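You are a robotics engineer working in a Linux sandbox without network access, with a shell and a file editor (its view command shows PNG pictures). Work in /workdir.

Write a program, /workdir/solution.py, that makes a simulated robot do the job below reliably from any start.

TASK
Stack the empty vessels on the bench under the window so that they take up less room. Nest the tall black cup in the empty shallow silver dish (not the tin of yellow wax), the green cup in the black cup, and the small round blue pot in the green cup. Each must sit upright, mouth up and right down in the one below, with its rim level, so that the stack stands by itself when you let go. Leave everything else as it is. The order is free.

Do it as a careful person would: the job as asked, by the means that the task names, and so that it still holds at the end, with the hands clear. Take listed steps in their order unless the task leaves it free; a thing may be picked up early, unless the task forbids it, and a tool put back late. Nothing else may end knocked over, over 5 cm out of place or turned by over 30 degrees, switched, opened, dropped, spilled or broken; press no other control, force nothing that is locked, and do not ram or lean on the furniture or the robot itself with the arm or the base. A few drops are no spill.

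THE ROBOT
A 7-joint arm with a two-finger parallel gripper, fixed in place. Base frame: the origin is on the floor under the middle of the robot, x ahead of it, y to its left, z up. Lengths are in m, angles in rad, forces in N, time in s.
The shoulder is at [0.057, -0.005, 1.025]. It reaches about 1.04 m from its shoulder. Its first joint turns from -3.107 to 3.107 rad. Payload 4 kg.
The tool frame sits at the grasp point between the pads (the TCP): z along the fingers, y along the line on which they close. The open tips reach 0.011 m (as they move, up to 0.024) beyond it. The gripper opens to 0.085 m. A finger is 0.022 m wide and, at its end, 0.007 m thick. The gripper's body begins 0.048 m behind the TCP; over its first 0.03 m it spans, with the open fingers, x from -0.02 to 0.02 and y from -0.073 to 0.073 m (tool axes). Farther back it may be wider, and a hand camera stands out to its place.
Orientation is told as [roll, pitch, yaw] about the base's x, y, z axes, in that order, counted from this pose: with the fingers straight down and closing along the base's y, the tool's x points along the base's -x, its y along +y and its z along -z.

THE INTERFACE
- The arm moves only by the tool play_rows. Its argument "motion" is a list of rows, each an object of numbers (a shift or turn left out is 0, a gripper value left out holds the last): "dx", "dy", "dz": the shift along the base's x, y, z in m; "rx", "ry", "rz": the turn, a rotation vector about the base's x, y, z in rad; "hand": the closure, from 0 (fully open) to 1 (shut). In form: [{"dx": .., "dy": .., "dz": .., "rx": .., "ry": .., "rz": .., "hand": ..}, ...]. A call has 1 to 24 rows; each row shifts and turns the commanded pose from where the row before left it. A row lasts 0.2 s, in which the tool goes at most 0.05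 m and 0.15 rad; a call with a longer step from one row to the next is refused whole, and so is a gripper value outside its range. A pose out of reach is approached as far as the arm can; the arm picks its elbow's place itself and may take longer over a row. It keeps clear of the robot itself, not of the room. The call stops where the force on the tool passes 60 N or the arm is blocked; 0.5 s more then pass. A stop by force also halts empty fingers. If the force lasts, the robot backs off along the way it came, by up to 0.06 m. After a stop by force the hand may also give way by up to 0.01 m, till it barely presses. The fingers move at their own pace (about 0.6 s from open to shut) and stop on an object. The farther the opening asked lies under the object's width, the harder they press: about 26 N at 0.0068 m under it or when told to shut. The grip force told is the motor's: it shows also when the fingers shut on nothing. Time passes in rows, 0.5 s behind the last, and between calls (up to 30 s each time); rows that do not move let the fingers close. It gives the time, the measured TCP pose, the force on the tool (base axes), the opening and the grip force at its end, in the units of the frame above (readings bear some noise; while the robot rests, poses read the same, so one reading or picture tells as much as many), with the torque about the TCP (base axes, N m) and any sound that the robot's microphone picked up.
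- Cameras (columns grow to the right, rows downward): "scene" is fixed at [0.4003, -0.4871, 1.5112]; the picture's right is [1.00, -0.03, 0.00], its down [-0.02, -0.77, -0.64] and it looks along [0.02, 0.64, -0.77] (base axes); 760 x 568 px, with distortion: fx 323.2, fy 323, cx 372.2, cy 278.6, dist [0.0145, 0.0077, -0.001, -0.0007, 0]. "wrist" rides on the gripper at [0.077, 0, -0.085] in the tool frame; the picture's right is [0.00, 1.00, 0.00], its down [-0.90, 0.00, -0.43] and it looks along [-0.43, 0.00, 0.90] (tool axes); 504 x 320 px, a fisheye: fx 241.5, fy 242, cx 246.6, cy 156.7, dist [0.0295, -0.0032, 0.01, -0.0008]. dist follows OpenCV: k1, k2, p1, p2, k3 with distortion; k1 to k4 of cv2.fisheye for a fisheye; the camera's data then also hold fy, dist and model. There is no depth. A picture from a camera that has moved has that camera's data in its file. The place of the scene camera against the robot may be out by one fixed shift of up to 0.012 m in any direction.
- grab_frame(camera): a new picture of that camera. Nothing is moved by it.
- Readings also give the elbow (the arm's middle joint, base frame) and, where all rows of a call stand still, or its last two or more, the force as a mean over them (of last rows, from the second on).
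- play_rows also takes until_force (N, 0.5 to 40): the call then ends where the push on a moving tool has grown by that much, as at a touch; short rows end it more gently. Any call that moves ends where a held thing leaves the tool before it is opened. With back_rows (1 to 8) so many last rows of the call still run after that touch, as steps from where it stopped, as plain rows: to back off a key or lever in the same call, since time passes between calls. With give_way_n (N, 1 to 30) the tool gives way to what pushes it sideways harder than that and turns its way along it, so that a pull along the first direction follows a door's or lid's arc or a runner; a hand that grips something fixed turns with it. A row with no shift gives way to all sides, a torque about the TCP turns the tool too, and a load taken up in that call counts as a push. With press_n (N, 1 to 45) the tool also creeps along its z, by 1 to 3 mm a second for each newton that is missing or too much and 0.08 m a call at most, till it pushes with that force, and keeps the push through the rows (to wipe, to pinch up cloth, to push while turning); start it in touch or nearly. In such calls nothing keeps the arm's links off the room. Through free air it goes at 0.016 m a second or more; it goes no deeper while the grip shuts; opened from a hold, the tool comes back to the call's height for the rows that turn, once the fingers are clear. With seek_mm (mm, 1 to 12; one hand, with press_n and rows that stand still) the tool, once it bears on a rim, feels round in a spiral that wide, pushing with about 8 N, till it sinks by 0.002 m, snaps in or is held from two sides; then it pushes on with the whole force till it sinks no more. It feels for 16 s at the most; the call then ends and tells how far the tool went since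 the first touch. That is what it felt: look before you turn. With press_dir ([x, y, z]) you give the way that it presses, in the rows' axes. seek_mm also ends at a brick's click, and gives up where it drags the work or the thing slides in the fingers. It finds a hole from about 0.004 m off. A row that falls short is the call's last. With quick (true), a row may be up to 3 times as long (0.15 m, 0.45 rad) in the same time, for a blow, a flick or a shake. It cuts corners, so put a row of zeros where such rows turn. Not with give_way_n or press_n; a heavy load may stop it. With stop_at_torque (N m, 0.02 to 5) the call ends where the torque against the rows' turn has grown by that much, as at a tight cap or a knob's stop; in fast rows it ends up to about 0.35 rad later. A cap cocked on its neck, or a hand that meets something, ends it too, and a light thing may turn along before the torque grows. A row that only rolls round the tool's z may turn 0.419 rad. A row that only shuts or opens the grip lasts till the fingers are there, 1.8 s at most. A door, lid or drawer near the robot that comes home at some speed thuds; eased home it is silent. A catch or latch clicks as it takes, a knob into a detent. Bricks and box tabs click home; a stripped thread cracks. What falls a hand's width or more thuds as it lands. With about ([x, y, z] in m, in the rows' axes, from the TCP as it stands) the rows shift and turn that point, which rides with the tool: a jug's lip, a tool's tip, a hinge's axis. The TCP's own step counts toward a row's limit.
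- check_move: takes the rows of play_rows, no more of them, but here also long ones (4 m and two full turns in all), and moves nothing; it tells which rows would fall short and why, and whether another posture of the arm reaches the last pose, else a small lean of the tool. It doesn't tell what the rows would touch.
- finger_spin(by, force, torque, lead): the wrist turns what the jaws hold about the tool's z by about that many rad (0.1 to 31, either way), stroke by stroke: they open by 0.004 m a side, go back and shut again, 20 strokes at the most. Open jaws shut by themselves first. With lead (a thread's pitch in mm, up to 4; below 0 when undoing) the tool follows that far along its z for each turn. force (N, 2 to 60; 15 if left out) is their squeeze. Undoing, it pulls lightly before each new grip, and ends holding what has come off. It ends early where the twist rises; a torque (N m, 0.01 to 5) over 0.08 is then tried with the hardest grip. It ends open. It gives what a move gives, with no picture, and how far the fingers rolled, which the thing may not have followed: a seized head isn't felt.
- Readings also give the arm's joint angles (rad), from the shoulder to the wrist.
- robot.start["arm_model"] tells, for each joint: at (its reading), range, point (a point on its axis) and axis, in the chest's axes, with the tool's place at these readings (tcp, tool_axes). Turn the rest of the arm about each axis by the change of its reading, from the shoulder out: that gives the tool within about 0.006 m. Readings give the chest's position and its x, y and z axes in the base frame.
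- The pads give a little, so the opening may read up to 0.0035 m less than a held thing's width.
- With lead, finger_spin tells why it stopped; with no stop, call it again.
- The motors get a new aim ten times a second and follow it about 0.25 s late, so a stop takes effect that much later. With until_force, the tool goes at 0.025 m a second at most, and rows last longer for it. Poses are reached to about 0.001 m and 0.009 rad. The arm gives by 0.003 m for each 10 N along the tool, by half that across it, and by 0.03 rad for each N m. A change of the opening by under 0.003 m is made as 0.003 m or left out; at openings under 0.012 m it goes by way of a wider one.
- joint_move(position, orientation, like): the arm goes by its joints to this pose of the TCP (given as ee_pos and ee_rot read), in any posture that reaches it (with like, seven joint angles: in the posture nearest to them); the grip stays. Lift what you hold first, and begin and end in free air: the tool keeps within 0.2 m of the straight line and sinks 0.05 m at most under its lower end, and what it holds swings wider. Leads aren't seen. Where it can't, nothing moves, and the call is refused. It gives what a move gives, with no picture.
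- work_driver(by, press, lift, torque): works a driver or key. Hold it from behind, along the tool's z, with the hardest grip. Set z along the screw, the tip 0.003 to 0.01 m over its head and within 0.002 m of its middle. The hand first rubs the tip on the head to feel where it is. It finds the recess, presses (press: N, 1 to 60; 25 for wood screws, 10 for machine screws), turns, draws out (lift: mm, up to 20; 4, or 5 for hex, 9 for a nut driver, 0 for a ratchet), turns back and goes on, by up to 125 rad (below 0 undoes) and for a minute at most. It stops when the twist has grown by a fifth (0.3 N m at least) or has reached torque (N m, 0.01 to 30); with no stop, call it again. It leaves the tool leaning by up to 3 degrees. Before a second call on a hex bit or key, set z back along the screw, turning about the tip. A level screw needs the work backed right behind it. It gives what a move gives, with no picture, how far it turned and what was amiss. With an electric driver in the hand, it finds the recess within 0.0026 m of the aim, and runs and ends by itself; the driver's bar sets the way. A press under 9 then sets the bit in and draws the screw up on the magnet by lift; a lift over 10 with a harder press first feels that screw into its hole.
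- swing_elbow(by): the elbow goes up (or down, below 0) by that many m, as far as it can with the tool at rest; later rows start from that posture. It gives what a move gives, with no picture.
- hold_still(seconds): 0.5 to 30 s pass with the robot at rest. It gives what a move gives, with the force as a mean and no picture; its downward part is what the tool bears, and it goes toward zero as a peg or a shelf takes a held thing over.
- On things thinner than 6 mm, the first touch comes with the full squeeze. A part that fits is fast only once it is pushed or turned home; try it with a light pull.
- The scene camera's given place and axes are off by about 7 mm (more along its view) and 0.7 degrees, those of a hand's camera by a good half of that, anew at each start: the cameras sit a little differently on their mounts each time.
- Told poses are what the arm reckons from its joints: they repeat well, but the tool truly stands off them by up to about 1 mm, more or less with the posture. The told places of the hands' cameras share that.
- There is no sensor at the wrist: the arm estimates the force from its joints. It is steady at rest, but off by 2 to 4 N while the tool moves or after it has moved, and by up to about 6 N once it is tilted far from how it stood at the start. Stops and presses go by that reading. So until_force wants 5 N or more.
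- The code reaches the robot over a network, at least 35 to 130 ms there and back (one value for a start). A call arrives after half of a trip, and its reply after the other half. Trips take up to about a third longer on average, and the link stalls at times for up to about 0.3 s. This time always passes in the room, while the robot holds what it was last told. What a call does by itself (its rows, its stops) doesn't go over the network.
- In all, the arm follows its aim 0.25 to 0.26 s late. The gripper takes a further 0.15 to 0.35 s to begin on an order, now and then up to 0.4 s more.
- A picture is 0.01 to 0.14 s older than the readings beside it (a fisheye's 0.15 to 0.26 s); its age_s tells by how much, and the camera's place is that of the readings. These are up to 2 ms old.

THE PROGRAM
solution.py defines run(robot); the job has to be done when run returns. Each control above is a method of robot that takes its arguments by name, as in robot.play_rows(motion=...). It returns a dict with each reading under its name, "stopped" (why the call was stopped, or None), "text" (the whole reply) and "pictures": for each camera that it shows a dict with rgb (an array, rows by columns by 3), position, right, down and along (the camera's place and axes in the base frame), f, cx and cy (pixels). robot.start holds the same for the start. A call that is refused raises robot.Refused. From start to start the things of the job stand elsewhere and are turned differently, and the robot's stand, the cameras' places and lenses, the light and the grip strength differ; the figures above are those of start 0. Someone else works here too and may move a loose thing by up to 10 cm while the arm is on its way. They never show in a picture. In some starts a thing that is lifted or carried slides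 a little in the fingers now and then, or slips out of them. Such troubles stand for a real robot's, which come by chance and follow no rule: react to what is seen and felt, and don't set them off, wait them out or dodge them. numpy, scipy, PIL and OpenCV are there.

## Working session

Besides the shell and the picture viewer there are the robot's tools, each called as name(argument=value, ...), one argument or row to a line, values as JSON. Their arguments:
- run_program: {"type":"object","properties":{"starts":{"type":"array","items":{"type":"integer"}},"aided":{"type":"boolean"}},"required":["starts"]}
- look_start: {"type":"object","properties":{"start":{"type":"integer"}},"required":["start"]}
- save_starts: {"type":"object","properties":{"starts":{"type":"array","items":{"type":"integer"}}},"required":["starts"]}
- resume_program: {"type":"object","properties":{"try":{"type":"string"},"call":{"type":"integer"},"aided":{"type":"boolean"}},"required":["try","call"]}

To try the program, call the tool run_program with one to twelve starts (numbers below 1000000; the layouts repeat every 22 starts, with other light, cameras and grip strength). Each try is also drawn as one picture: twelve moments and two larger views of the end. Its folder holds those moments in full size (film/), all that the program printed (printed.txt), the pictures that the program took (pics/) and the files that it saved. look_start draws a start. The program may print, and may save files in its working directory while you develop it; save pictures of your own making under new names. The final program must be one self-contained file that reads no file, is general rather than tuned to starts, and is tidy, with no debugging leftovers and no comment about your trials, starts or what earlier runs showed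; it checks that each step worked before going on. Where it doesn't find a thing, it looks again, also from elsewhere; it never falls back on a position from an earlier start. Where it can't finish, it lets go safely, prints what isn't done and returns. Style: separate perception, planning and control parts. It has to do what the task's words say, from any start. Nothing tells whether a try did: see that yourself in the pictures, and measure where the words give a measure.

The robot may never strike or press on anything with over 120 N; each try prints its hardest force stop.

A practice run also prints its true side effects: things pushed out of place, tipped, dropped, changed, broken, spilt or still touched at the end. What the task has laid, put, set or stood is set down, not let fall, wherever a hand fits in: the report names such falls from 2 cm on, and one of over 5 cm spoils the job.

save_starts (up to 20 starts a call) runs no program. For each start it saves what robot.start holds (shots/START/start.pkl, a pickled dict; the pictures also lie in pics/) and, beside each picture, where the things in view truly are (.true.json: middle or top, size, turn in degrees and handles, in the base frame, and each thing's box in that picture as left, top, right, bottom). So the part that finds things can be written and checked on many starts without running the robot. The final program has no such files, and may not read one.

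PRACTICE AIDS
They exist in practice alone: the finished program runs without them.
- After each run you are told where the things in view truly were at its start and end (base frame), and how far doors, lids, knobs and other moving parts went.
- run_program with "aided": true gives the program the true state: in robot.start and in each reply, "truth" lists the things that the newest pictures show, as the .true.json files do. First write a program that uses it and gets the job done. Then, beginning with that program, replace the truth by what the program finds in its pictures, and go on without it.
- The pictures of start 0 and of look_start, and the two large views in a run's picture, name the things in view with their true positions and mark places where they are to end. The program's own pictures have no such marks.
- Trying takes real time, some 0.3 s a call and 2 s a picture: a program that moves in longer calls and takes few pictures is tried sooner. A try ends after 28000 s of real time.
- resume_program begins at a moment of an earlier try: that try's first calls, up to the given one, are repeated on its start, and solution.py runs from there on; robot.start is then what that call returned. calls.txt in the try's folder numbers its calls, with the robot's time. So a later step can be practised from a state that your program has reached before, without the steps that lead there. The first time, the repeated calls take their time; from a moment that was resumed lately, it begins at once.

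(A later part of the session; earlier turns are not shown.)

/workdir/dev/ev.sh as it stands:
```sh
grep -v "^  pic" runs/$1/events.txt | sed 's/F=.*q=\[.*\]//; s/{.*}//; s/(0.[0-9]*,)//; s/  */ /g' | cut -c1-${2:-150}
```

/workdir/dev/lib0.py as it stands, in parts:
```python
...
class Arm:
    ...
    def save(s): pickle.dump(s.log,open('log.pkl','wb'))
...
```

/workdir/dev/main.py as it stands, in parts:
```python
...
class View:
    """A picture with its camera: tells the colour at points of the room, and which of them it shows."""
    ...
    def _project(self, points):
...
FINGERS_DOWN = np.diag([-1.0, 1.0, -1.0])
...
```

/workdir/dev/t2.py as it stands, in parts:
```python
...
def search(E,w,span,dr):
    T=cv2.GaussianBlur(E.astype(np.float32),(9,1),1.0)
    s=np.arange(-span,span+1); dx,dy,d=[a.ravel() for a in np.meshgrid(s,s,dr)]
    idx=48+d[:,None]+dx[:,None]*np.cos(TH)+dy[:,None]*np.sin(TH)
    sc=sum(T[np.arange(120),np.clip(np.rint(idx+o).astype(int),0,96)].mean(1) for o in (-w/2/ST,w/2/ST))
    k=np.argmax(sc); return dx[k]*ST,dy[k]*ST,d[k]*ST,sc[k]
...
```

run_program(
  starts=[1003,99,58,59,60,61],
  aided=true,
)

```text
start 1003: the program ran to its end; ended at 167 s after 137 calls; force stops 0; side effects: trowel tub tipped; picture: runs/035_start1003/film.png
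truly, at the start (base frame, m): mixing cup middle [0.438, 0.232, 0.955], turned 112.0 degrees; hard oil dish middle [0.413, 0.009, 0.918], turned -22.0 degrees; plaster cup middle [0.52, -0.289, 0.945], turned 7.0 degrees; back box middle [0.525, -0.456, 0.923], turned 28.0 degrees; mixer paddle middle [0.63, 0.25, 1.172], turned to 0.0 degrees (shut 0.0, open 360.0); oil brush middle [0.64, -0.19, 0.908], turned -86.0 degrees
truly, at the end (base frame, m): mixing cup middle [0.413, 0.007, 0.959], turned 137.0 degrees; hard oil dish middle [0.413, 0.01, 0.918], turned -22.0 degrees; plaster cup middle [0.574, -0.304, 0.945], turned 59.0 degrees; back box middle [0.525, -0.456, 0.923], turned 28.0 degrees
truly, parts that move: mixer paddle turns from 0 (shut) to 360 (open) degrees: 0 at the start, 0 to 0 on the way, 0 at the end; filler mixer head slides from 0 (shut) to 170 (open) mm: 0 at the start, 0 to 0 on the way, 0 at the end; filler mixer speed dial turns from 0 (shut) to 150 (open) degrees: 0 at the start, 0 to 0 on the way, 0 at the end; glass cleaner spray trigger turns from 0 (shut) to 20 (open) degrees: -0 at the start, -0 to -0 on the way, -0 at the end
Trying again: the green cup hangs askew.
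DROP green d=0.090 -> silver[-0.001 -0.002  0.018]/0 black[-0.001 -0.005  0.059]/0 green[ 0.16  -0.316  0.045]/180
Trying again: test.
Trying again: the fingers met the rim of the green cup.
Stopping: can't find the green cup.
Done: the black cup in the silver dish.
Not done: the green cup in the black cup.
Not done: the blue pot in the green cup.
t 166.7 pics 51

start 99: the program ran to its end; ended at 206 s after 152 calls; force stops 0; side effects: trowel tub tipped; picture: runs/035_start99/film.png
truly, at the start (base frame, m): mixing cup middle [0.355, 0.257, 0.955], turned -95.0 degrees; hard oil dish middle [0.487, 0.051, 0.918], turned -109.0 degrees; plaster cup middle [0.425, -0.217, 0.945], turned 83.0 degrees; back box middle [0.363, -0.424, 0.923], turned -80.0 degrees; mixer paddle middle [0.58, 0.25, 1.172], turned to 0.0 degrees (shut 0.0, open 360.0); filler mixer head middle [0.609, 0.25, 1.394], slid to 0.0 (shut 0.0, open 0.17); filler mixer speed dial middle [0.67, 0.172, 0.98], turned to 0.0 degrees (shut 0.0, open 150.0)
truly, at the end (base frame, m): mixing cup middle [0.484, 0.051, 0.959], turned -96.0 degrees; hard oil dish middle [0.487, 0.052, 0.918], turned -109.0 degrees; plaster cup middle [0.485, 0.059, 1.037], turned 128.0 degrees; back box middle [0.363, -0.424, 0.923], turned -80.0 degrees; oil brush middle [0.59, -0.19, 0.908], turned -86.0 degrees; wax sponge middle [0.59, -0.41, 0.916]
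truly, parts that move: mixer paddle turns from 0 (shut) to 360 (open) degrees: 0 at the start, 0 to 0 on the way, 0 at the end; filler mixer head slides from 0 (shut) to 170 (open) mm: 0 at the start, 0 to 0 on the way, 0 at the end; filler mixer speed dial turns from 0 (shut) to 150 (open) degrees: 0 at the start, 0 to 0 on the way, 0 at the end; glass cleaner spray trigger turns from 0 (shut) to 20 (open) degrees: -0 at the start, -0 to -0 on the way, -0 at the end
DROP green d=0.020 -> silver[0.003 0.003 0.018]/0 black[0.    0.002 0.059]/0 green[0.001 0.01  0.137]/40
Trying again: test.
Stopping: can't make out the green cup.
Done: the black cup in the silver dish.
Not done: the green cup in the black cup.
Not done: the blue pot in the green cup.
t 206.0 pics 61

start 58: the program ran to its end; ended at 259 s after 219 calls; force stops 0; side effects: g backbox tipped; picture: runs/035_start58/film.png
truly, at the start (base frame, m): mixing cup middle [0.443, 0.177, 0.955], turned -10.0 degrees; hard oil dish middle [0.574, 0.01, 0.918], turned -73.0 degrees; plaster cup middle [0.437, -0.173, 0.945], turned 131.0 degrees; back box middle [0.395, -0.383, 0.923], turned 1.0 degrees; oil brush middle [0.64, -0.24, 0.908], turned -86.0 degrees
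truly, at the end (base frame, m): 
truly, parts that move: mixer paddle turns from 0 (shut) to 360 (open) degrees: 0 at the start, 0 to 0 on the way, 0 at the end; filler mixer head slides from 0 (shut) to 170 (open) mm: 0 at the start, 0 to 0 on the way, 0 at the end; filler mixer speed dial turns from 0 (shut) to 150 (open) degrees: 0 at the start, 0 to 0 on the way, 0 at the end; glass cleaner spray trigger turns from 0 (shut) to 20 (open) degrees: -0 at the start, -0 to -0 on the way, -0 at the end
Trying again: the black cup does not go into the silver dish.
Trying again: the green cup is not where it was.
Trying again: stopped in row 7: the held thing left the tool; the commanded pose is now the measured one.
DROP blue d=0.050 -> silver[0.002 0.004 0.018]/0 black[-0.     0.003  0.059]/0 green[0.001 0.003 0.069]/0 blue[-0.022 -0.044  0.158]/4
Trying again: test.
Stopping: can't find the blue pot.
Done: the black cup in the silver dish.
Done: the green cup in the black cup.
Not done: the blue pot in the green cup.
t 258.9 pics 73

start 59: the program ran to its end; ended at 246 s after 170 calls; force stops 0; side effects: none; picture: runs/035_start59/film.png
truly, at the start (base frame, m): mixing cup middle [0.432, 0.136, 0.955], turned -97.0 degrees; hard oil dish middle [0.464, 0.0, 0.918], turned -180.0 degrees; plaster cup middle [0.418, -0.196, 0.945], turned -73.0 degrees; back box middle [0.472, -0.473, 0.923], turned -25.0 degrees; mixer paddle middle [0.63, 0.2, 1.172], turned to 0.0 degrees (shut 0.0, open 360.0); filler mixer head middle [0.659, 0.2, 1.394], slid to 0.0 (shut 0.0, open 0.17); filler mixer speed dial middle [0.72, 0.122, 0.98], turned to 0.0 degrees (shut 0.0, open 150.0)
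truly, at the end (base frame, m): mixing cup middle [0.456, 0.041, 0.959], turned -96.0 degrees; hard oil dish middle [0.457, 0.037, 0.918], turned -177.0 degrees; plaster cup middle [0.517, -0.047, 0.96], turned 46.0 degrees; back box middle [0.472, -0.473, 0.923], turned -25.0 degrees; oil brush middle [0.64, -0.24, 0.908], turned -86.0 degrees
truly, parts that move: mixer paddle turns from 0 (shut) to 360 (open) degrees: 0 at the start, 0 to 0 on the way, 0 at the end; filler mixer head slides from 0 (shut) to 170 (open) mm: 0 at the start, 0 to 0 on the way, 0 at the end; filler mixer speed dial turns from 0 (shut) to 150 (open) degrees: 0 at the start, 0 to 0 on the way, 0 at the end; glass cleaner spray trigger turns from 0 (shut) to 20 (open) degrees: -0 at the start, -0 to -0 on the way, -0 at the end
DROP green d=0.033 -> silver[-0.006 -0.002  0.018]/0 black[-0.006 -0.005  0.059]/0 green[-0.016 -0.047  0.159]/0
Trying again: test.
Trying again: the arm fell short.
Trying again: the arm fell short.
Trying again: the arm fell short.
Trying again: the arm fell short.
Trying again: the arm fell short.
Trying again: the arm fell short.
Trying again: the arm fell short.
Trying again: the arm fell short.
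Trying again: the arm fell short.
Trying again: the arm fell short.
Trying again: the arm fell short.
Trying again: the arm fell short.
Trying again: the arm fell short.
Trying again: the arm fell short.
Trying again: the arm fell short.
Trying again: the arm fell short.
Stopping: too many setbacks.
Done: the black cup in the silver dish.
Not done: the green cup in the black cup.
Not done: the blue pot in the green cup.
t 246.3 pics 49

start 60: the program ran to its end; ended at 428 s after 360 calls; force stops 0; side effects: g backbox tipped; picture: runs/035_start60/film.png
truly, at the start (base frame, m): mixing cup middle [0.416, 0.446, 0.955], turned 173.0 degrees; hard oil dish middle [0.361, 0.061, 0.918], turned -40.0 degrees; plaster cup middle [0.374, -0.193, 0.945], turned 56.0 degrees; back box middle [0.322, -0.368, 0.923], turned 4.0 degrees; mixer paddle middle [0.58, 0.25, 1.172], turned to 0.0 degrees (shut 0.0, open 360.0); filler mixer head middle [0.609, 0.25, 1.394], slid to 0.0 (shut 0.0, open 0.17); filler mixer speed dial middle [0.67, 0.172, 0.98], turned to 0.0 degrees (shut 0.0, open 150.0)
truly, at the end (base frame, m): mixing cup middle [0.35, 0.092, 0.959], turned -138.0 degrees; hard oil dish middle [0.352, 0.094, 0.918], turned -39.0 degrees; plaster cup middle [0.35, 0.092, 0.969], turned -164.0 degrees; back box middle [0.412, -0.035, 0.931], turned -24.0 degrees
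truly, parts that move: mixer paddle turns from 0 (shut) to 360 (open) degrees: 0 at the start, 0 to 0 on the way, 0 at the end; filler mixer head slides from 0 (shut) to 170 (open) mm: 0 at the start, 0 to 0 on the way, 0 at the end; filler mixer speed dial turns from 0 (shut) to 150 (open) degrees: 0 at the start, 0 to 0 on the way, 0 at the end; paint shaker timer dial turns from 0 (shut) to 120 (open) degrees: 0 at the start, 0 to 0 on the way, 0 at the end; paint shaker stop button slides from 0 (shut) to 3 (open) mm: -0 at the start, -0 to -0 on the way, -0 at the end; paint shaker start button slides from 0 (shut) to 3 (open) mm: -0 at the start, -0 to -0 on the way, -0 at the end; paint shaker door turns from 0 (shut) to 110 (open) degrees: 0 at the start, 0 to 0 on the way, 0 at the end; glass cleaner spray trigger turns from 0 (shut) to 20 (open) degrees: -0 at the start, -0 to -0 on the way, -0 at the end
DROP green d=0.030 -> silver[-0.     0.001  0.018]/0 black[-0.002 -0.002  0.059]/0 green[ 0.005 -0.036  0.159]/0
Trying again: test.
Trying again: stopped in row 24: the held thing left the tool; the commanded pose is now the measured one.
Trying again: the green cup does not go into the black cup.
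Trying again: the green cup does not go into the black cup.
Trying again: the green cup does not go into the black cup.
Trying again: the green cup does not go into the black cup.
DROP blue d=0.053 -> silver[0.002 0.003 0.018]/0 black[-0.     0.001  0.059]/0 green[-0.     0.001  0.069]/0 blue[ 0.062 -0.126  0.031]/90
Trying again: test.
Stopping: can't make out the blue pot.
Done: the black cup in the silver dish.
Done: the green cup in the black cup.
Not done: the blue pot in the green cup.
t 427.6 pics 112

start 61: the program ran to its end; ended at 153 s after 132 calls; force stops 0; side effects: g backbox tipped; picture: runs/035_start61/film.png
truly, at the start (base frame, m): mixing cup middle [0.278, 0.291, 0.955], turned 137.0 degrees; hard oil dish middle [0.429, 0.445, 0.918], turned 175.0 degrees; plaster cup middle [0.473, 0.175, 0.945], turned -168.0 degrees; back box middle [0.614, 0.094, 0.923], turned 54.0 degrees; mixer paddle middle [0.304, 0.587, 1.172], turned to 0.0 degrees (shut 0.0, open 360.0); filler mixer head middle [0.325, 0.608, 1.394], slid to 0.0 (shut 0.0, open 0.17)
truly, at the end (base frame, m): mixing cup middle [0.432, 0.446, 0.959], turned 137.0 degrees; hard oil dish middle [0.429, 0.445, 0.918], turned 175.0 degrees; plaster cup middle [0.432, 0.445, 0.969], turned -94.0 degrees; back box middle [0.516, 0.366, 0.931], turned 84.0 degrees; mixer paddle middle [0.304, 0.587, 1.172], turned to 0.0 degrees (shut 0.0, open 360.0); filler mixer head middle [0.325, 0.608, 1.394], slid to 0.0 (shut 0.0, open 0.17)
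truly, parts that move: mixer paddle turns from 0 (shut) to 360 (open) degrees: 0 at the start, 0 to 0 on the way, 0 at the end; filler mixer head slides from 0 (shut) to 170 (open) mm: 0 at the start, 0 to 0 on the way, 0 at the end; filler mixer speed dial turns from 0 (shut) to 150 (open) degrees: 0 at the start, 0 to 0 on the way, 0 at the end
Trying again: stopped in row 7: the held thing left the tool; the commanded pose is now the measured one.
Trying again: the fingers missed the blue pot.
DROP blue d=0.072 -> silver[-0.001  0.002  0.018]/0 black[0.002 0.003 0.059]/0 green[0.002 0.002 0.069]/0 blue[ 0.086 -0.077  0.031]/90
Trying again: test.
Stopping: can't find the blue pot.
Done: the black cup in the silver dish.
Done: the green cup in the black cup.
Not done: the blue pot in the green cup.
t 153.1 pics 41
```

```bash
cd /workdir && python3 - <<'E'
import glob,re,numpy as np
np.set_printoptions(precision=3,suppress=True,linewidth=200)
def truth(l): return {c:(np.array(p.split(),float),int(t)) for c,p,t in re.findall(r'(silver|black|green|blue)\[([^\]]*)\]/(\d+)',l)}
order=['silver','black','green','blue']; n=0
for f in sorted(glob.glob('runs/0[23]*/events.txt')):
    L=open(f).read().split('\n'); n+=1
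    for i,l in enumerate(L):
        if l.startswith('pick'): v=l.split("'")[1]; T=truth(l)
        if 'held thing left' in l:
            nxt=[truth(x) for x in L[i:] if x.startswith(('inspect','survey'))]
            p=np.array(eval(re.search(r'p=(\[[^\]]*\])',l).group(1)))
            if not nxt or v not in nxt[0]: continue
            e=nxt[1][v] if len(nxt)>1 else nxt[0][v]; tg=T['silver'][0]
            print(f.split('/')[1],v,'carry %.2f'%np.linalg.norm(T[v][0][:2]-tg[:2]),'went %.2f'%np.linalg.norm(e[0][:2]-T[v][0][:2]),'left %.2f'%np.linalg.norm(e[0][:2]-tg[:2]),'z',p[2],'tilt',e[1],re.search(r'row \d+',l).group(0))
print(n)
E
sh dev/ev.sh 035_start58 150 | awk '/^place/{c++} c>=1' | sed -n 1,26p
```

```text
027_start71 blue carry 0.53 went 0.23 left 0.31 z 1.0021 tilt 0 row 13
028_start84 blue carry 0.39 went 0.21 left 0.17 z 1.0636 tilt 0 row 11
031_start91 green carry 0.17 went 0.12 left 0.29 z 1.1309 tilt 84 row 7
031_start96 blue carry 0.34 went 0.12 left 0.23 z 1.0069 tilt 0 row 9
032_start57 blue carry 0.48 went 0.49 left 0.01 z 0.9976 tilt 0 row 9
034_start1001 blue carry 0.49 went 0.49 left 0.00 z 1.0131 tilt 1 row 13
034_start1003 blue carry 0.48 went 0.48 left 0.01 z 1.0001 tilt 0 row 7
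035_start58 green carry 0.21 went 0.21 left 0.00 z 1.1293 tilt 0 row 7
035_start60 green carry 0.26 went 0.15 left 0.11 z 0.9775 tilt 0 row 24
035_start61 green carry 0.27 went 0.27 left 0.00 z 1.0961 tilt 1 row 7
52
place ['silver'] truth silver[0.574 0.01 0.936]/0 black[0.447 0.173 1.03 ]/2 green[ 0.437 -0.173 0.99 ]/0 blue[ 0.395 -0.383 0.946]/0
 play_rows t=31.8 p=[0.5461, -0.0275, 1.0646] r=[-0.087, 0.001, 2.66] gap=0.0035 gf=25.3 
 spot_rim black [0.5724 0.0126 1.0672] 0.94 err=[ 2.4 -7.4 4.2] tilt=2
 fit_rim black [0.5766 0.0144 1.0644] 0.00 () err=[ 6.6 -5.6 1.4] tilt=2
 spot_rim silver [0.58 0.0056 0.936 ] 0.94 err=[ 6. -4.4 0. ] tilt=0
 fit_rim silver [0.5792 0.0088 0.936 ] 0.00 () err=[ 5.2 -1.2 0. ] tilt=0
 play_rows t=32.7 p=[0.5486, -0.0334, 1.0654] r=[-0.087, 0.002, 2.669] gap=0.0035 gf=24.9 
 play_rows t=34.4 p=[0.5488, -0.0333, 1.0462] r=[-0.091, 0.0, 2.671] gap=0.0035 gf=24.7 stopped in row 4: the force on the tool changed by as much as 
 play_rows t=35.4 p=[0.5484, -0.0329, 1.0647] r=[-0.08, -0.002, 2.67] gap=0.0035 gf=25.2 
 play_rows t=36.2 p=[0.5493, -0.0338, 1.0686] r=[-0.089, 0.0, 2.662] gap=0.0035 gf=25.0 
 spot_rim black [0.5767 0.0092 1.0685] 0.95 err=[ 4.7 -4.8 2.5] tilt=3
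 fit_rim black [0.5758 0.0033 1.0717] 0.00 () err=[ 3.8 -10.7 5.7] tilt=3
 spot_rim silver [0.579 0.0086 0.936 ] 0.94 err=[ 6. -4.4 0. ] tilt=0
 fit_rim silver [0.5752 0.0092 0.936 ] 0.00 () err=[ 2.2 -3.8 0. ] tilt=0
 play_rows t=37.2 p=[0.5508, -0.0279, 1.0682] r=[-0.087, -0.002, 2.67] gap=0.0035 gf=24.6 
 play_rows t=39.1 p=[0.5514, -0.0278, 1.0476] r=[-0.091, 0.007, 2.672] gap=0.0035 gf=24.9 stopped in row 5: the force on the tool changed by as much a
 play_rows t=40.1 p=[0.5507, -0.0287, 1.0685] r=[-0.075, 0.0, 2.662] gap=0.0035 gf=25.1 
 play_rows t=40.9 p=[0.5508, -0.0276, 1.0648] r=[-0.082, 0.0, 2.671] gap=0.0035 gf=25.0 
 spot_rim black [0.576 0.0107 1.0676] 0.93 err=[ 3. -9.3 5.6] tilt=3
 fit_rim black [0.5767 0.0099 1.0672] 0.00 () err=[ 3.7 -10.1 5.2] tilt=3
 spot_rim silver [0.577 0.0128 0.936 ] 0.94 err=[ 4. -1.2 0. ] tilt=0
 fit_rim silver [0.5768 0.0134 0.936 ] 0.00 () err=[ 3.8 -0.6 0. ] tilt=0
 play_rows t=41.8 p=[0.5505, -0.0261, 1.0647] r=[-0.089, 0.001, 2.67] gap=0.0035 gf=25.3 
 play_rows t=43.6 p=[0.5512, -0.0267, 1.0473] r=[-0.095, 0.001, 2.672] gap=0.0035 gf=24.5 stopped in row 4: the force on the tool changed by as much a
 play_rows t=44.6 p=[0.5503, -0.0263, 1.0643] r=[-0.079, 0.001, 2.665] gap=0.0035 gf=24.6 
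recover [] truth silver[0.574 0.015 0.936]/0 black[0.573 0.021 1.062]/3 green[ 0.437 -0.173 0.99 ]/0 blue[ 0.395 -0.383 0.946]/0
```

```bash
cd /workdir && sh dev/ev.sh 035_start60 135 | awk '/^recover/{c++} c>=1' | sed 's/ truth silver/ s/; s/ blue\[.*//' | grep -v "spot_rim" | sed -n 4,62p
```

```text
 play_rows t=70.3 p=[0.3858, -0.0159, 1.1613] r=[0.101, -0.002, 0.445] gap=0.0148 gf=0.1 
 hold_still t=71.9 p=[0.3858, -0.0158, 1.161] r=[0.101, -0.002, 0.445] gap=0.0148 gf=0.1 
inspect ['green'] s[0.361 0.062 0.936]/0 black[0.359 0.059 1.014]/0 green[0.366 0.025 1.104]/0
 play_rows t=73.4 p=[0.3881, -0.0147, 1.0997] r=[0.103, 0.002, 0.456] gap=0.03 gf=0.0 
 fit_rim green [ 0.4251 -0.0097 0.9804] 0.00 () err=[ 47.1 -15.7 -106.6] tilt=43
 play_rows t=74.6 p=[0.4352, -0.0595, 1.1004] r=[0.103, 0.004, 0.325] gap=0.03 gf=0.0 
 fit_rim green [ 0.436 -0.0851 0.9764] 0.00 () err=[ 2. 6.9 -17.6] tilt=82
 play_rows t=76.5 p=[0.4392, -0.1334, 1.0997] r=[0.098, -0.002, 0.128] gap=0.03 gf=0.1 
 fit_rim green [ 0.4153 -0.1032 0.9692] 0.00 () err=[ -7.7 -3.2 -22.8] tilt=84
 play_rows t=78.2 p=[0.4148, -0.1622, 1.1005] r=[0.096, 0.0, 0.049] gap=0.03 gf=0.1 
 fit_rim green [ 0.4145 -0.1041 0.9692] 0.00 () err=[ -8.5 -4.1 -22.8] tilt=84
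 play_rows t=80.9 p=[0.4266, -0.058, 1.1398] r=[-0.002, 0.002, 1.272] gap=0.03 gf=0.1 
 fit_rim green [ 0.3642 -0.1282 0.9692] 0.00 () err=[-58.8 -28.2 -22.8] tilt=84
survey [] s[0.352 0.095 0.936]/0 black[0.35 0.093 1.014]/0 green[ 0.423 -0.1 0.992]/84
 play_rows t=82.3 p=[0.3582, -0.0752, 1.139] r=[0.0, -0.002, 1.215] gap=0.03 gf=0.0 
 play_rows t=83.5 p=[0.3597, -0.075, 1.2207] r=[0.0, 0.002, 1.351] gap=0.03 gf=0.0 
 play_rows t=85.2 p=[0.3639, -0.045, 1.2196] r=[0.002, 0.0, 1.44] gap=0.03 gf=0.1 
 play_rows t=88.3 p=[0.2502, -0.2467, 1.2196] r=[-0.004, -0.002, 0.693] gap=0.03 gf=0.1 
 play_rows t=89.2 p=[0.25, -0.2478, 1.2207] r=[0.002, 0.004, 0.676] gap=0.03 gf=0.1 
 play_rows t=91.2 p=[0.319, -0.1697, 1.2202] r=[-0.002, -0.003, 1.004] gap=0.03 gf=0.1 
 play_rows t=92.5 p=[0.3601, -0.07, 1.2198] r=[0.007, 0.005, 1.36] gap=0.03 gf=0.1 
 play_rows t=93.8 p=[0.3643, 0.0344, 1.2197] r=[0.0, -0.005, 1.704] gap=0.03 gf=0.1 
 play_rows t=95.2 p=[0.333, 0.1354, 1.2206] r=[0.002, 0.005, 2.044] gap=0.03 gf=0.0 
 play_rows t=96.8 p=[0.2703, 0.2202, 1.2194] r=[-0.002, -0.009, 2.377] gap=0.03 gf=0.1 
 play_rows t=98.8 p=[0.1822, 0.2791, 1.2197] r=[0.0, 0.007, 2.732] gap=0.03 gf=0.0 
 play_rows t=101.7 p=[0.0783, 0.3043, 1.2204] r=[-0.002, -0.004, 3.074] gap=0.03 gf=0.0 
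stand_up ['green'] s[0.352 0.095 0.936]/0 black[0.35 0.093 1.014]/0 green[ 0.423 -0.1 0.992]/84
 play_rows t=109.3 p=[0.4363, -0.0386, 1.0976] r=[0.002, 0.0, 1.314] gap=0.03 gf=0.0 
 play_rows t=112.6 p=[0.4063, -0.0692, 1.0203] r=[-0.003, -0.002, 2.068] gap=0.0501 gf=0.1 
 play_rows t=114.5 p=[0.4066, -0.0691, 0.9997] r=[0.0, 0.003, 2.07] gap=0.0504 gf=1.4 stopped in row 5: the force on the tool changed b
 play_rows t=115.9 p=[0.4069, -0.0688, 0.9987] r=[-0.005, 0.009, 2.07] gap=0.0515 gf=2.9 
 play_rows t=121.4 p=[0.3744, -0.0116, 0.9775] r=[0.0, -0.007, 2.07] gap=0.0501 gf=0.1 stopped in row 24: the held thing left the tool;
recover [] s[0.352 0.095 0.936]/0 black[0.35 0.093 1.014]/0 green[ 0.4 -0.057 1.004]/26
 play_rows t=123.0 p=[0.3742, -0.0125, 0.9776] r=[0.0, -0.007, 2.07] gap=0.0305 gf=0.2 
 play_rows t=125.5 p=[0.3746, -0.0125, 1.0794] r=[0.003, 0.0, 2.07] gap=0.03 gf=0.1 
inspect ['green'] s[0.352 0.095 0.936]/0 black[0.35 0.093 1.014]/0 green[ 0.391 -0.045 0.99 ]/0
 play_rows t=129.1 p=[0.396, -0.073, 1.0999] r=[0.096, 0.0, 0.281] gap=0.03 gf=0.0 
 fit_rim green [ 0.3916 -0.044 0.9884] 0.00 () err=[ 0.6 1. -1.6] tilt=0
 play_rows t=130.1 p=[0.4024, -0.0919, 1.1003] r=[0.105, -0.003, 0.229] gap=0.03 gf=0.1 
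 fit_rim green [ 0.3925 -0.0455 0.9892] 0.00 () err=[ 1.5 -0.5 -0.8] tilt=0
pick ['green'] s[0.352 0.095 0.936]/0 black[0.35 0.093 1.014]/0 green[ 0.391 -0.045 0.99 ]/0
 play_rows t=131.2 p=[0.4045, -0.0998, 1.048] r=[0.096, 0.0, 0.22] gap=0.03 gf=0.1 
 fit_rim green [ 0.3924 -0.0449 0.992 ] 0.00 () err=[1.4 0.1 2. ] tilt=0
 play_rows t=132.1 p=[0.4037, -0.0958, 1.0255] r=[0.098, 0.003, 0.22] gap=0.03 gf=0.0 
 play_rows t=133.7 p=[0.4035, -0.0935, 0.9987] r=[0.098, 0.002, 0.22] gap=0.03 gf=0.1 
 play_rows t=135.1 p=[0.4033, -0.0939, 0.9989] r=[0.103, 0.0, 0.22] gap=0.0053 gf=19.3 
 play_rows t=136.1 p=[0.4034, -0.0935, 1.0196] r=[0.101, -0.002, 0.22] gap=0.0053 gf=19.2 
 fit_rim green [ 0.3938 -0.0464 1.0118] 0.00 () err=[ 0.8 -1.4 1.8] tilt=0
place ['black'] s[0.352 0.095 0.936]/0 black[0.35 0.093 1.014]/0 green[ 0.393 -0.045 1.01 ]/0
 play_rows t=138.8 p=[0.3857, 0.0204, 1.1339] r=[0.098, 0.0, 0.553] gap=0.0053 gf=19.1 
 fit_rim green [0.3616 0.062 1.1256] 0.00 () err=[1.6 0. 1.6] tilt=1
 fit_rim black [0.3584 0.0666 1.014 ] 0.00 () err=[ 8.4 -26.4 0. ] tilt=0
 play_rows t=139.7 p=[0.383, 0.0241, 1.1332] r=[0.096, 0.0, 0.56] gap=0.0053 gf=19.0 
 play_rows t=141.5 p=[0.3828, 0.0245, 1.1137] r=[0.098, 0.0, 0.56] gap=0.0053 gf=19.2 stopped in row 4: the force on the tool changed b
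 play_rows t=142.5 p=[0.3826, 0.0254, 1.1338] r=[0.101, 0.005, 0.552] gap=0.0053 gf=19.0 
 play_rows t=143.3 p=[0.3838, 0.0253, 1.1344] r=[0.1, -0.003, 0.574] gap=0.0053 gf=19.6 
 fit_rim green [0.3585 0.0662 1.1266] 0.00 () err=[ 1.5 -0.8 1.6] tilt=0
 fit_rim black [0.3558 0.0712 1.014 ] 0.00 () err=[ 5.8 -21.8 0. ] tilt=0
 play_rows t=144.2 p=[0.3809, 0.0304, 1.1346] r=[0.101, 0.0, 0.576] gap=0.0053 gf=19.3 
```

```bash
cd /workdir && cat > dev/t26.py <<'E'
import pickle, numpy as np, sys, json
sys.path.insert(0,'dev')
from main import *
from PIL import Image
def mk(p): return View(p['pic'],(p['p'],Rotation.from_euler('xyz',p['rot']).as_matrix()@FINGERS_DOWN,p['gap']))
W=Image.new('RGB',(1500,4*150))
for r,(run,name) in enumerate([('035_start99','plaster cup'),('035_start60','back box'),('035_start61','back box'),('035_start58','back box')]):
    L=pickle.load(open(f'runs/{run}/log.pkl','rb'))
    idx=[i for i,p in enumerate(L) if p['cam']=='wrist' and p['truth'][name]['tilt']>30]
    print(run,L[idx[-1]]['truth'][name]); k=0
    for i in idx:
        p=L[i]; v=mk(p); px,ok=v._project(np.array([p['truth'][name]['centre']])); u,w=px[0]
        if not(ok[0] and 40<u<464 and 30<w<260) or k>9: continue
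        s=60 if r==0 else 40
        W.paste(Image.fromarray(np.asarray(p['pic']['rgb'],np.uint8)).crop((u-s,w-s,u+s,w+s)).resize((150,150),Image.BICUBIC),(k*150,r*150)); k+=1
        print(i,p['tag'].split()[0],end=', ')
    print()
W.save('dev/a.png')
E
python3 dev/t26.py
```

```text
035_start99 {'name': 'plaster cup', 'centre': [0.485, 0.059, 1.037], 'size': [0.104, 0.101, 0.09], 'yaw': 128.0, 'tilt': 40, 'foot_top_z': [0.956, 1.118]}
16 _drop, 17 glance, 18 glance, 24 sweep, 25 sweep, 38 sweep, 39 sweep, 52 sweep, 53 sweep, 
035_start60 {'name': 'back box', 'centre': [0.412, -0.035, 0.931], 'size': [0.068, 0.068, 0.045], 'yaw': -24.0, 'tilt': 90, 'foot_top_z': [0.887, 0.976]}
70 _drop, 74 sweep, 75 sweep, 76 sweep, 77 sweep, 78 sweep, 79 sweep, 87 sweep, 88 sweep, 89 sweep, 
035_start61 {'name': 'back box', 'centre': [0.516, 0.366, 0.931], 'size': [0.068, 0.068, 0.045], 'yaw': 84.0, 'tilt': 90, 'foot_top_z': [0.887, 0.976]}
26 _drop, 27 glance, 28 glance, 29 glance, 36 sweep, 37 sweep, 38 sweep, Traceback (most recent call last):
  File "/workdir/dev/t26.py", line 10, in <module>
    print(run,L[idx[-1]]['truth'][name]); k=0
                ~~~^^^^
IndexError: list index out of range
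```

View /workdir/dev/a.png

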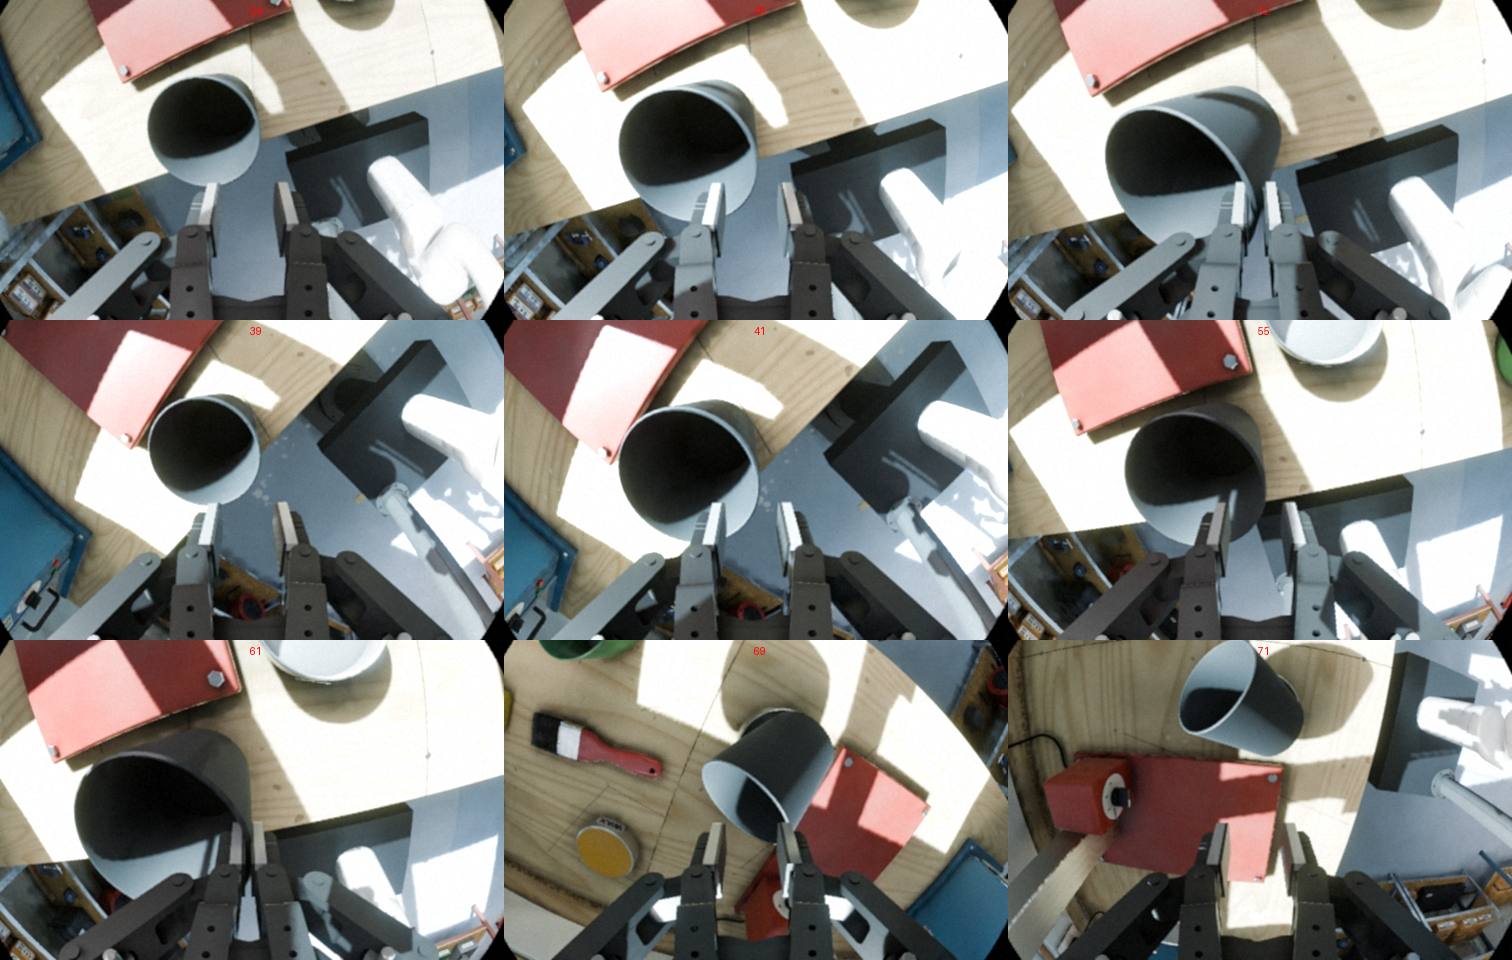

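```bash
cd /workdir && sed -i "s/,('035_start58','back box')//; s/4\*150/3*150/" dev/t26.py && python3 dev/t26.py >/dev/null; sh dev/ev.sh 035_start58 170 | grep "^inspect\|^survey\|^stand\|^pick" | sed 's/truth.*blue\[/blue[/' | tail -12
```

```text
inspect ['green'] blue[ 0.395 -0.383 0.946]/0
pick ['green'] blue[ 0.395 -0.383 0.946]/0
inspect ['green'] blue[ 0.395 -0.383 0.946]/0
inspect ['blue'] blue[ 0.395 -0.383 0.946]/0
pick ['blue'] blue[ 0.395 -0.383 0.946]/0
inspect ['blue'] blue[ 0.55 -0.031 1.08 ]/4
survey [] blue[ 0.55 -0.031 1.08 ]/4
stand_up ['blue'] blue[ 0.55 -0.031 1.08 ]/4
survey [] blue[ 0.55 -0.031 1.08 ]/4
stand_up ['blue'] blue[ 0.55 -0.031 1.08 ]/4
survey [] blue[ 0.55 -0.031 1.08 ]/4
stand_up ['blue'] blue[ 0.55 -0.031 1.08 ]/4
```

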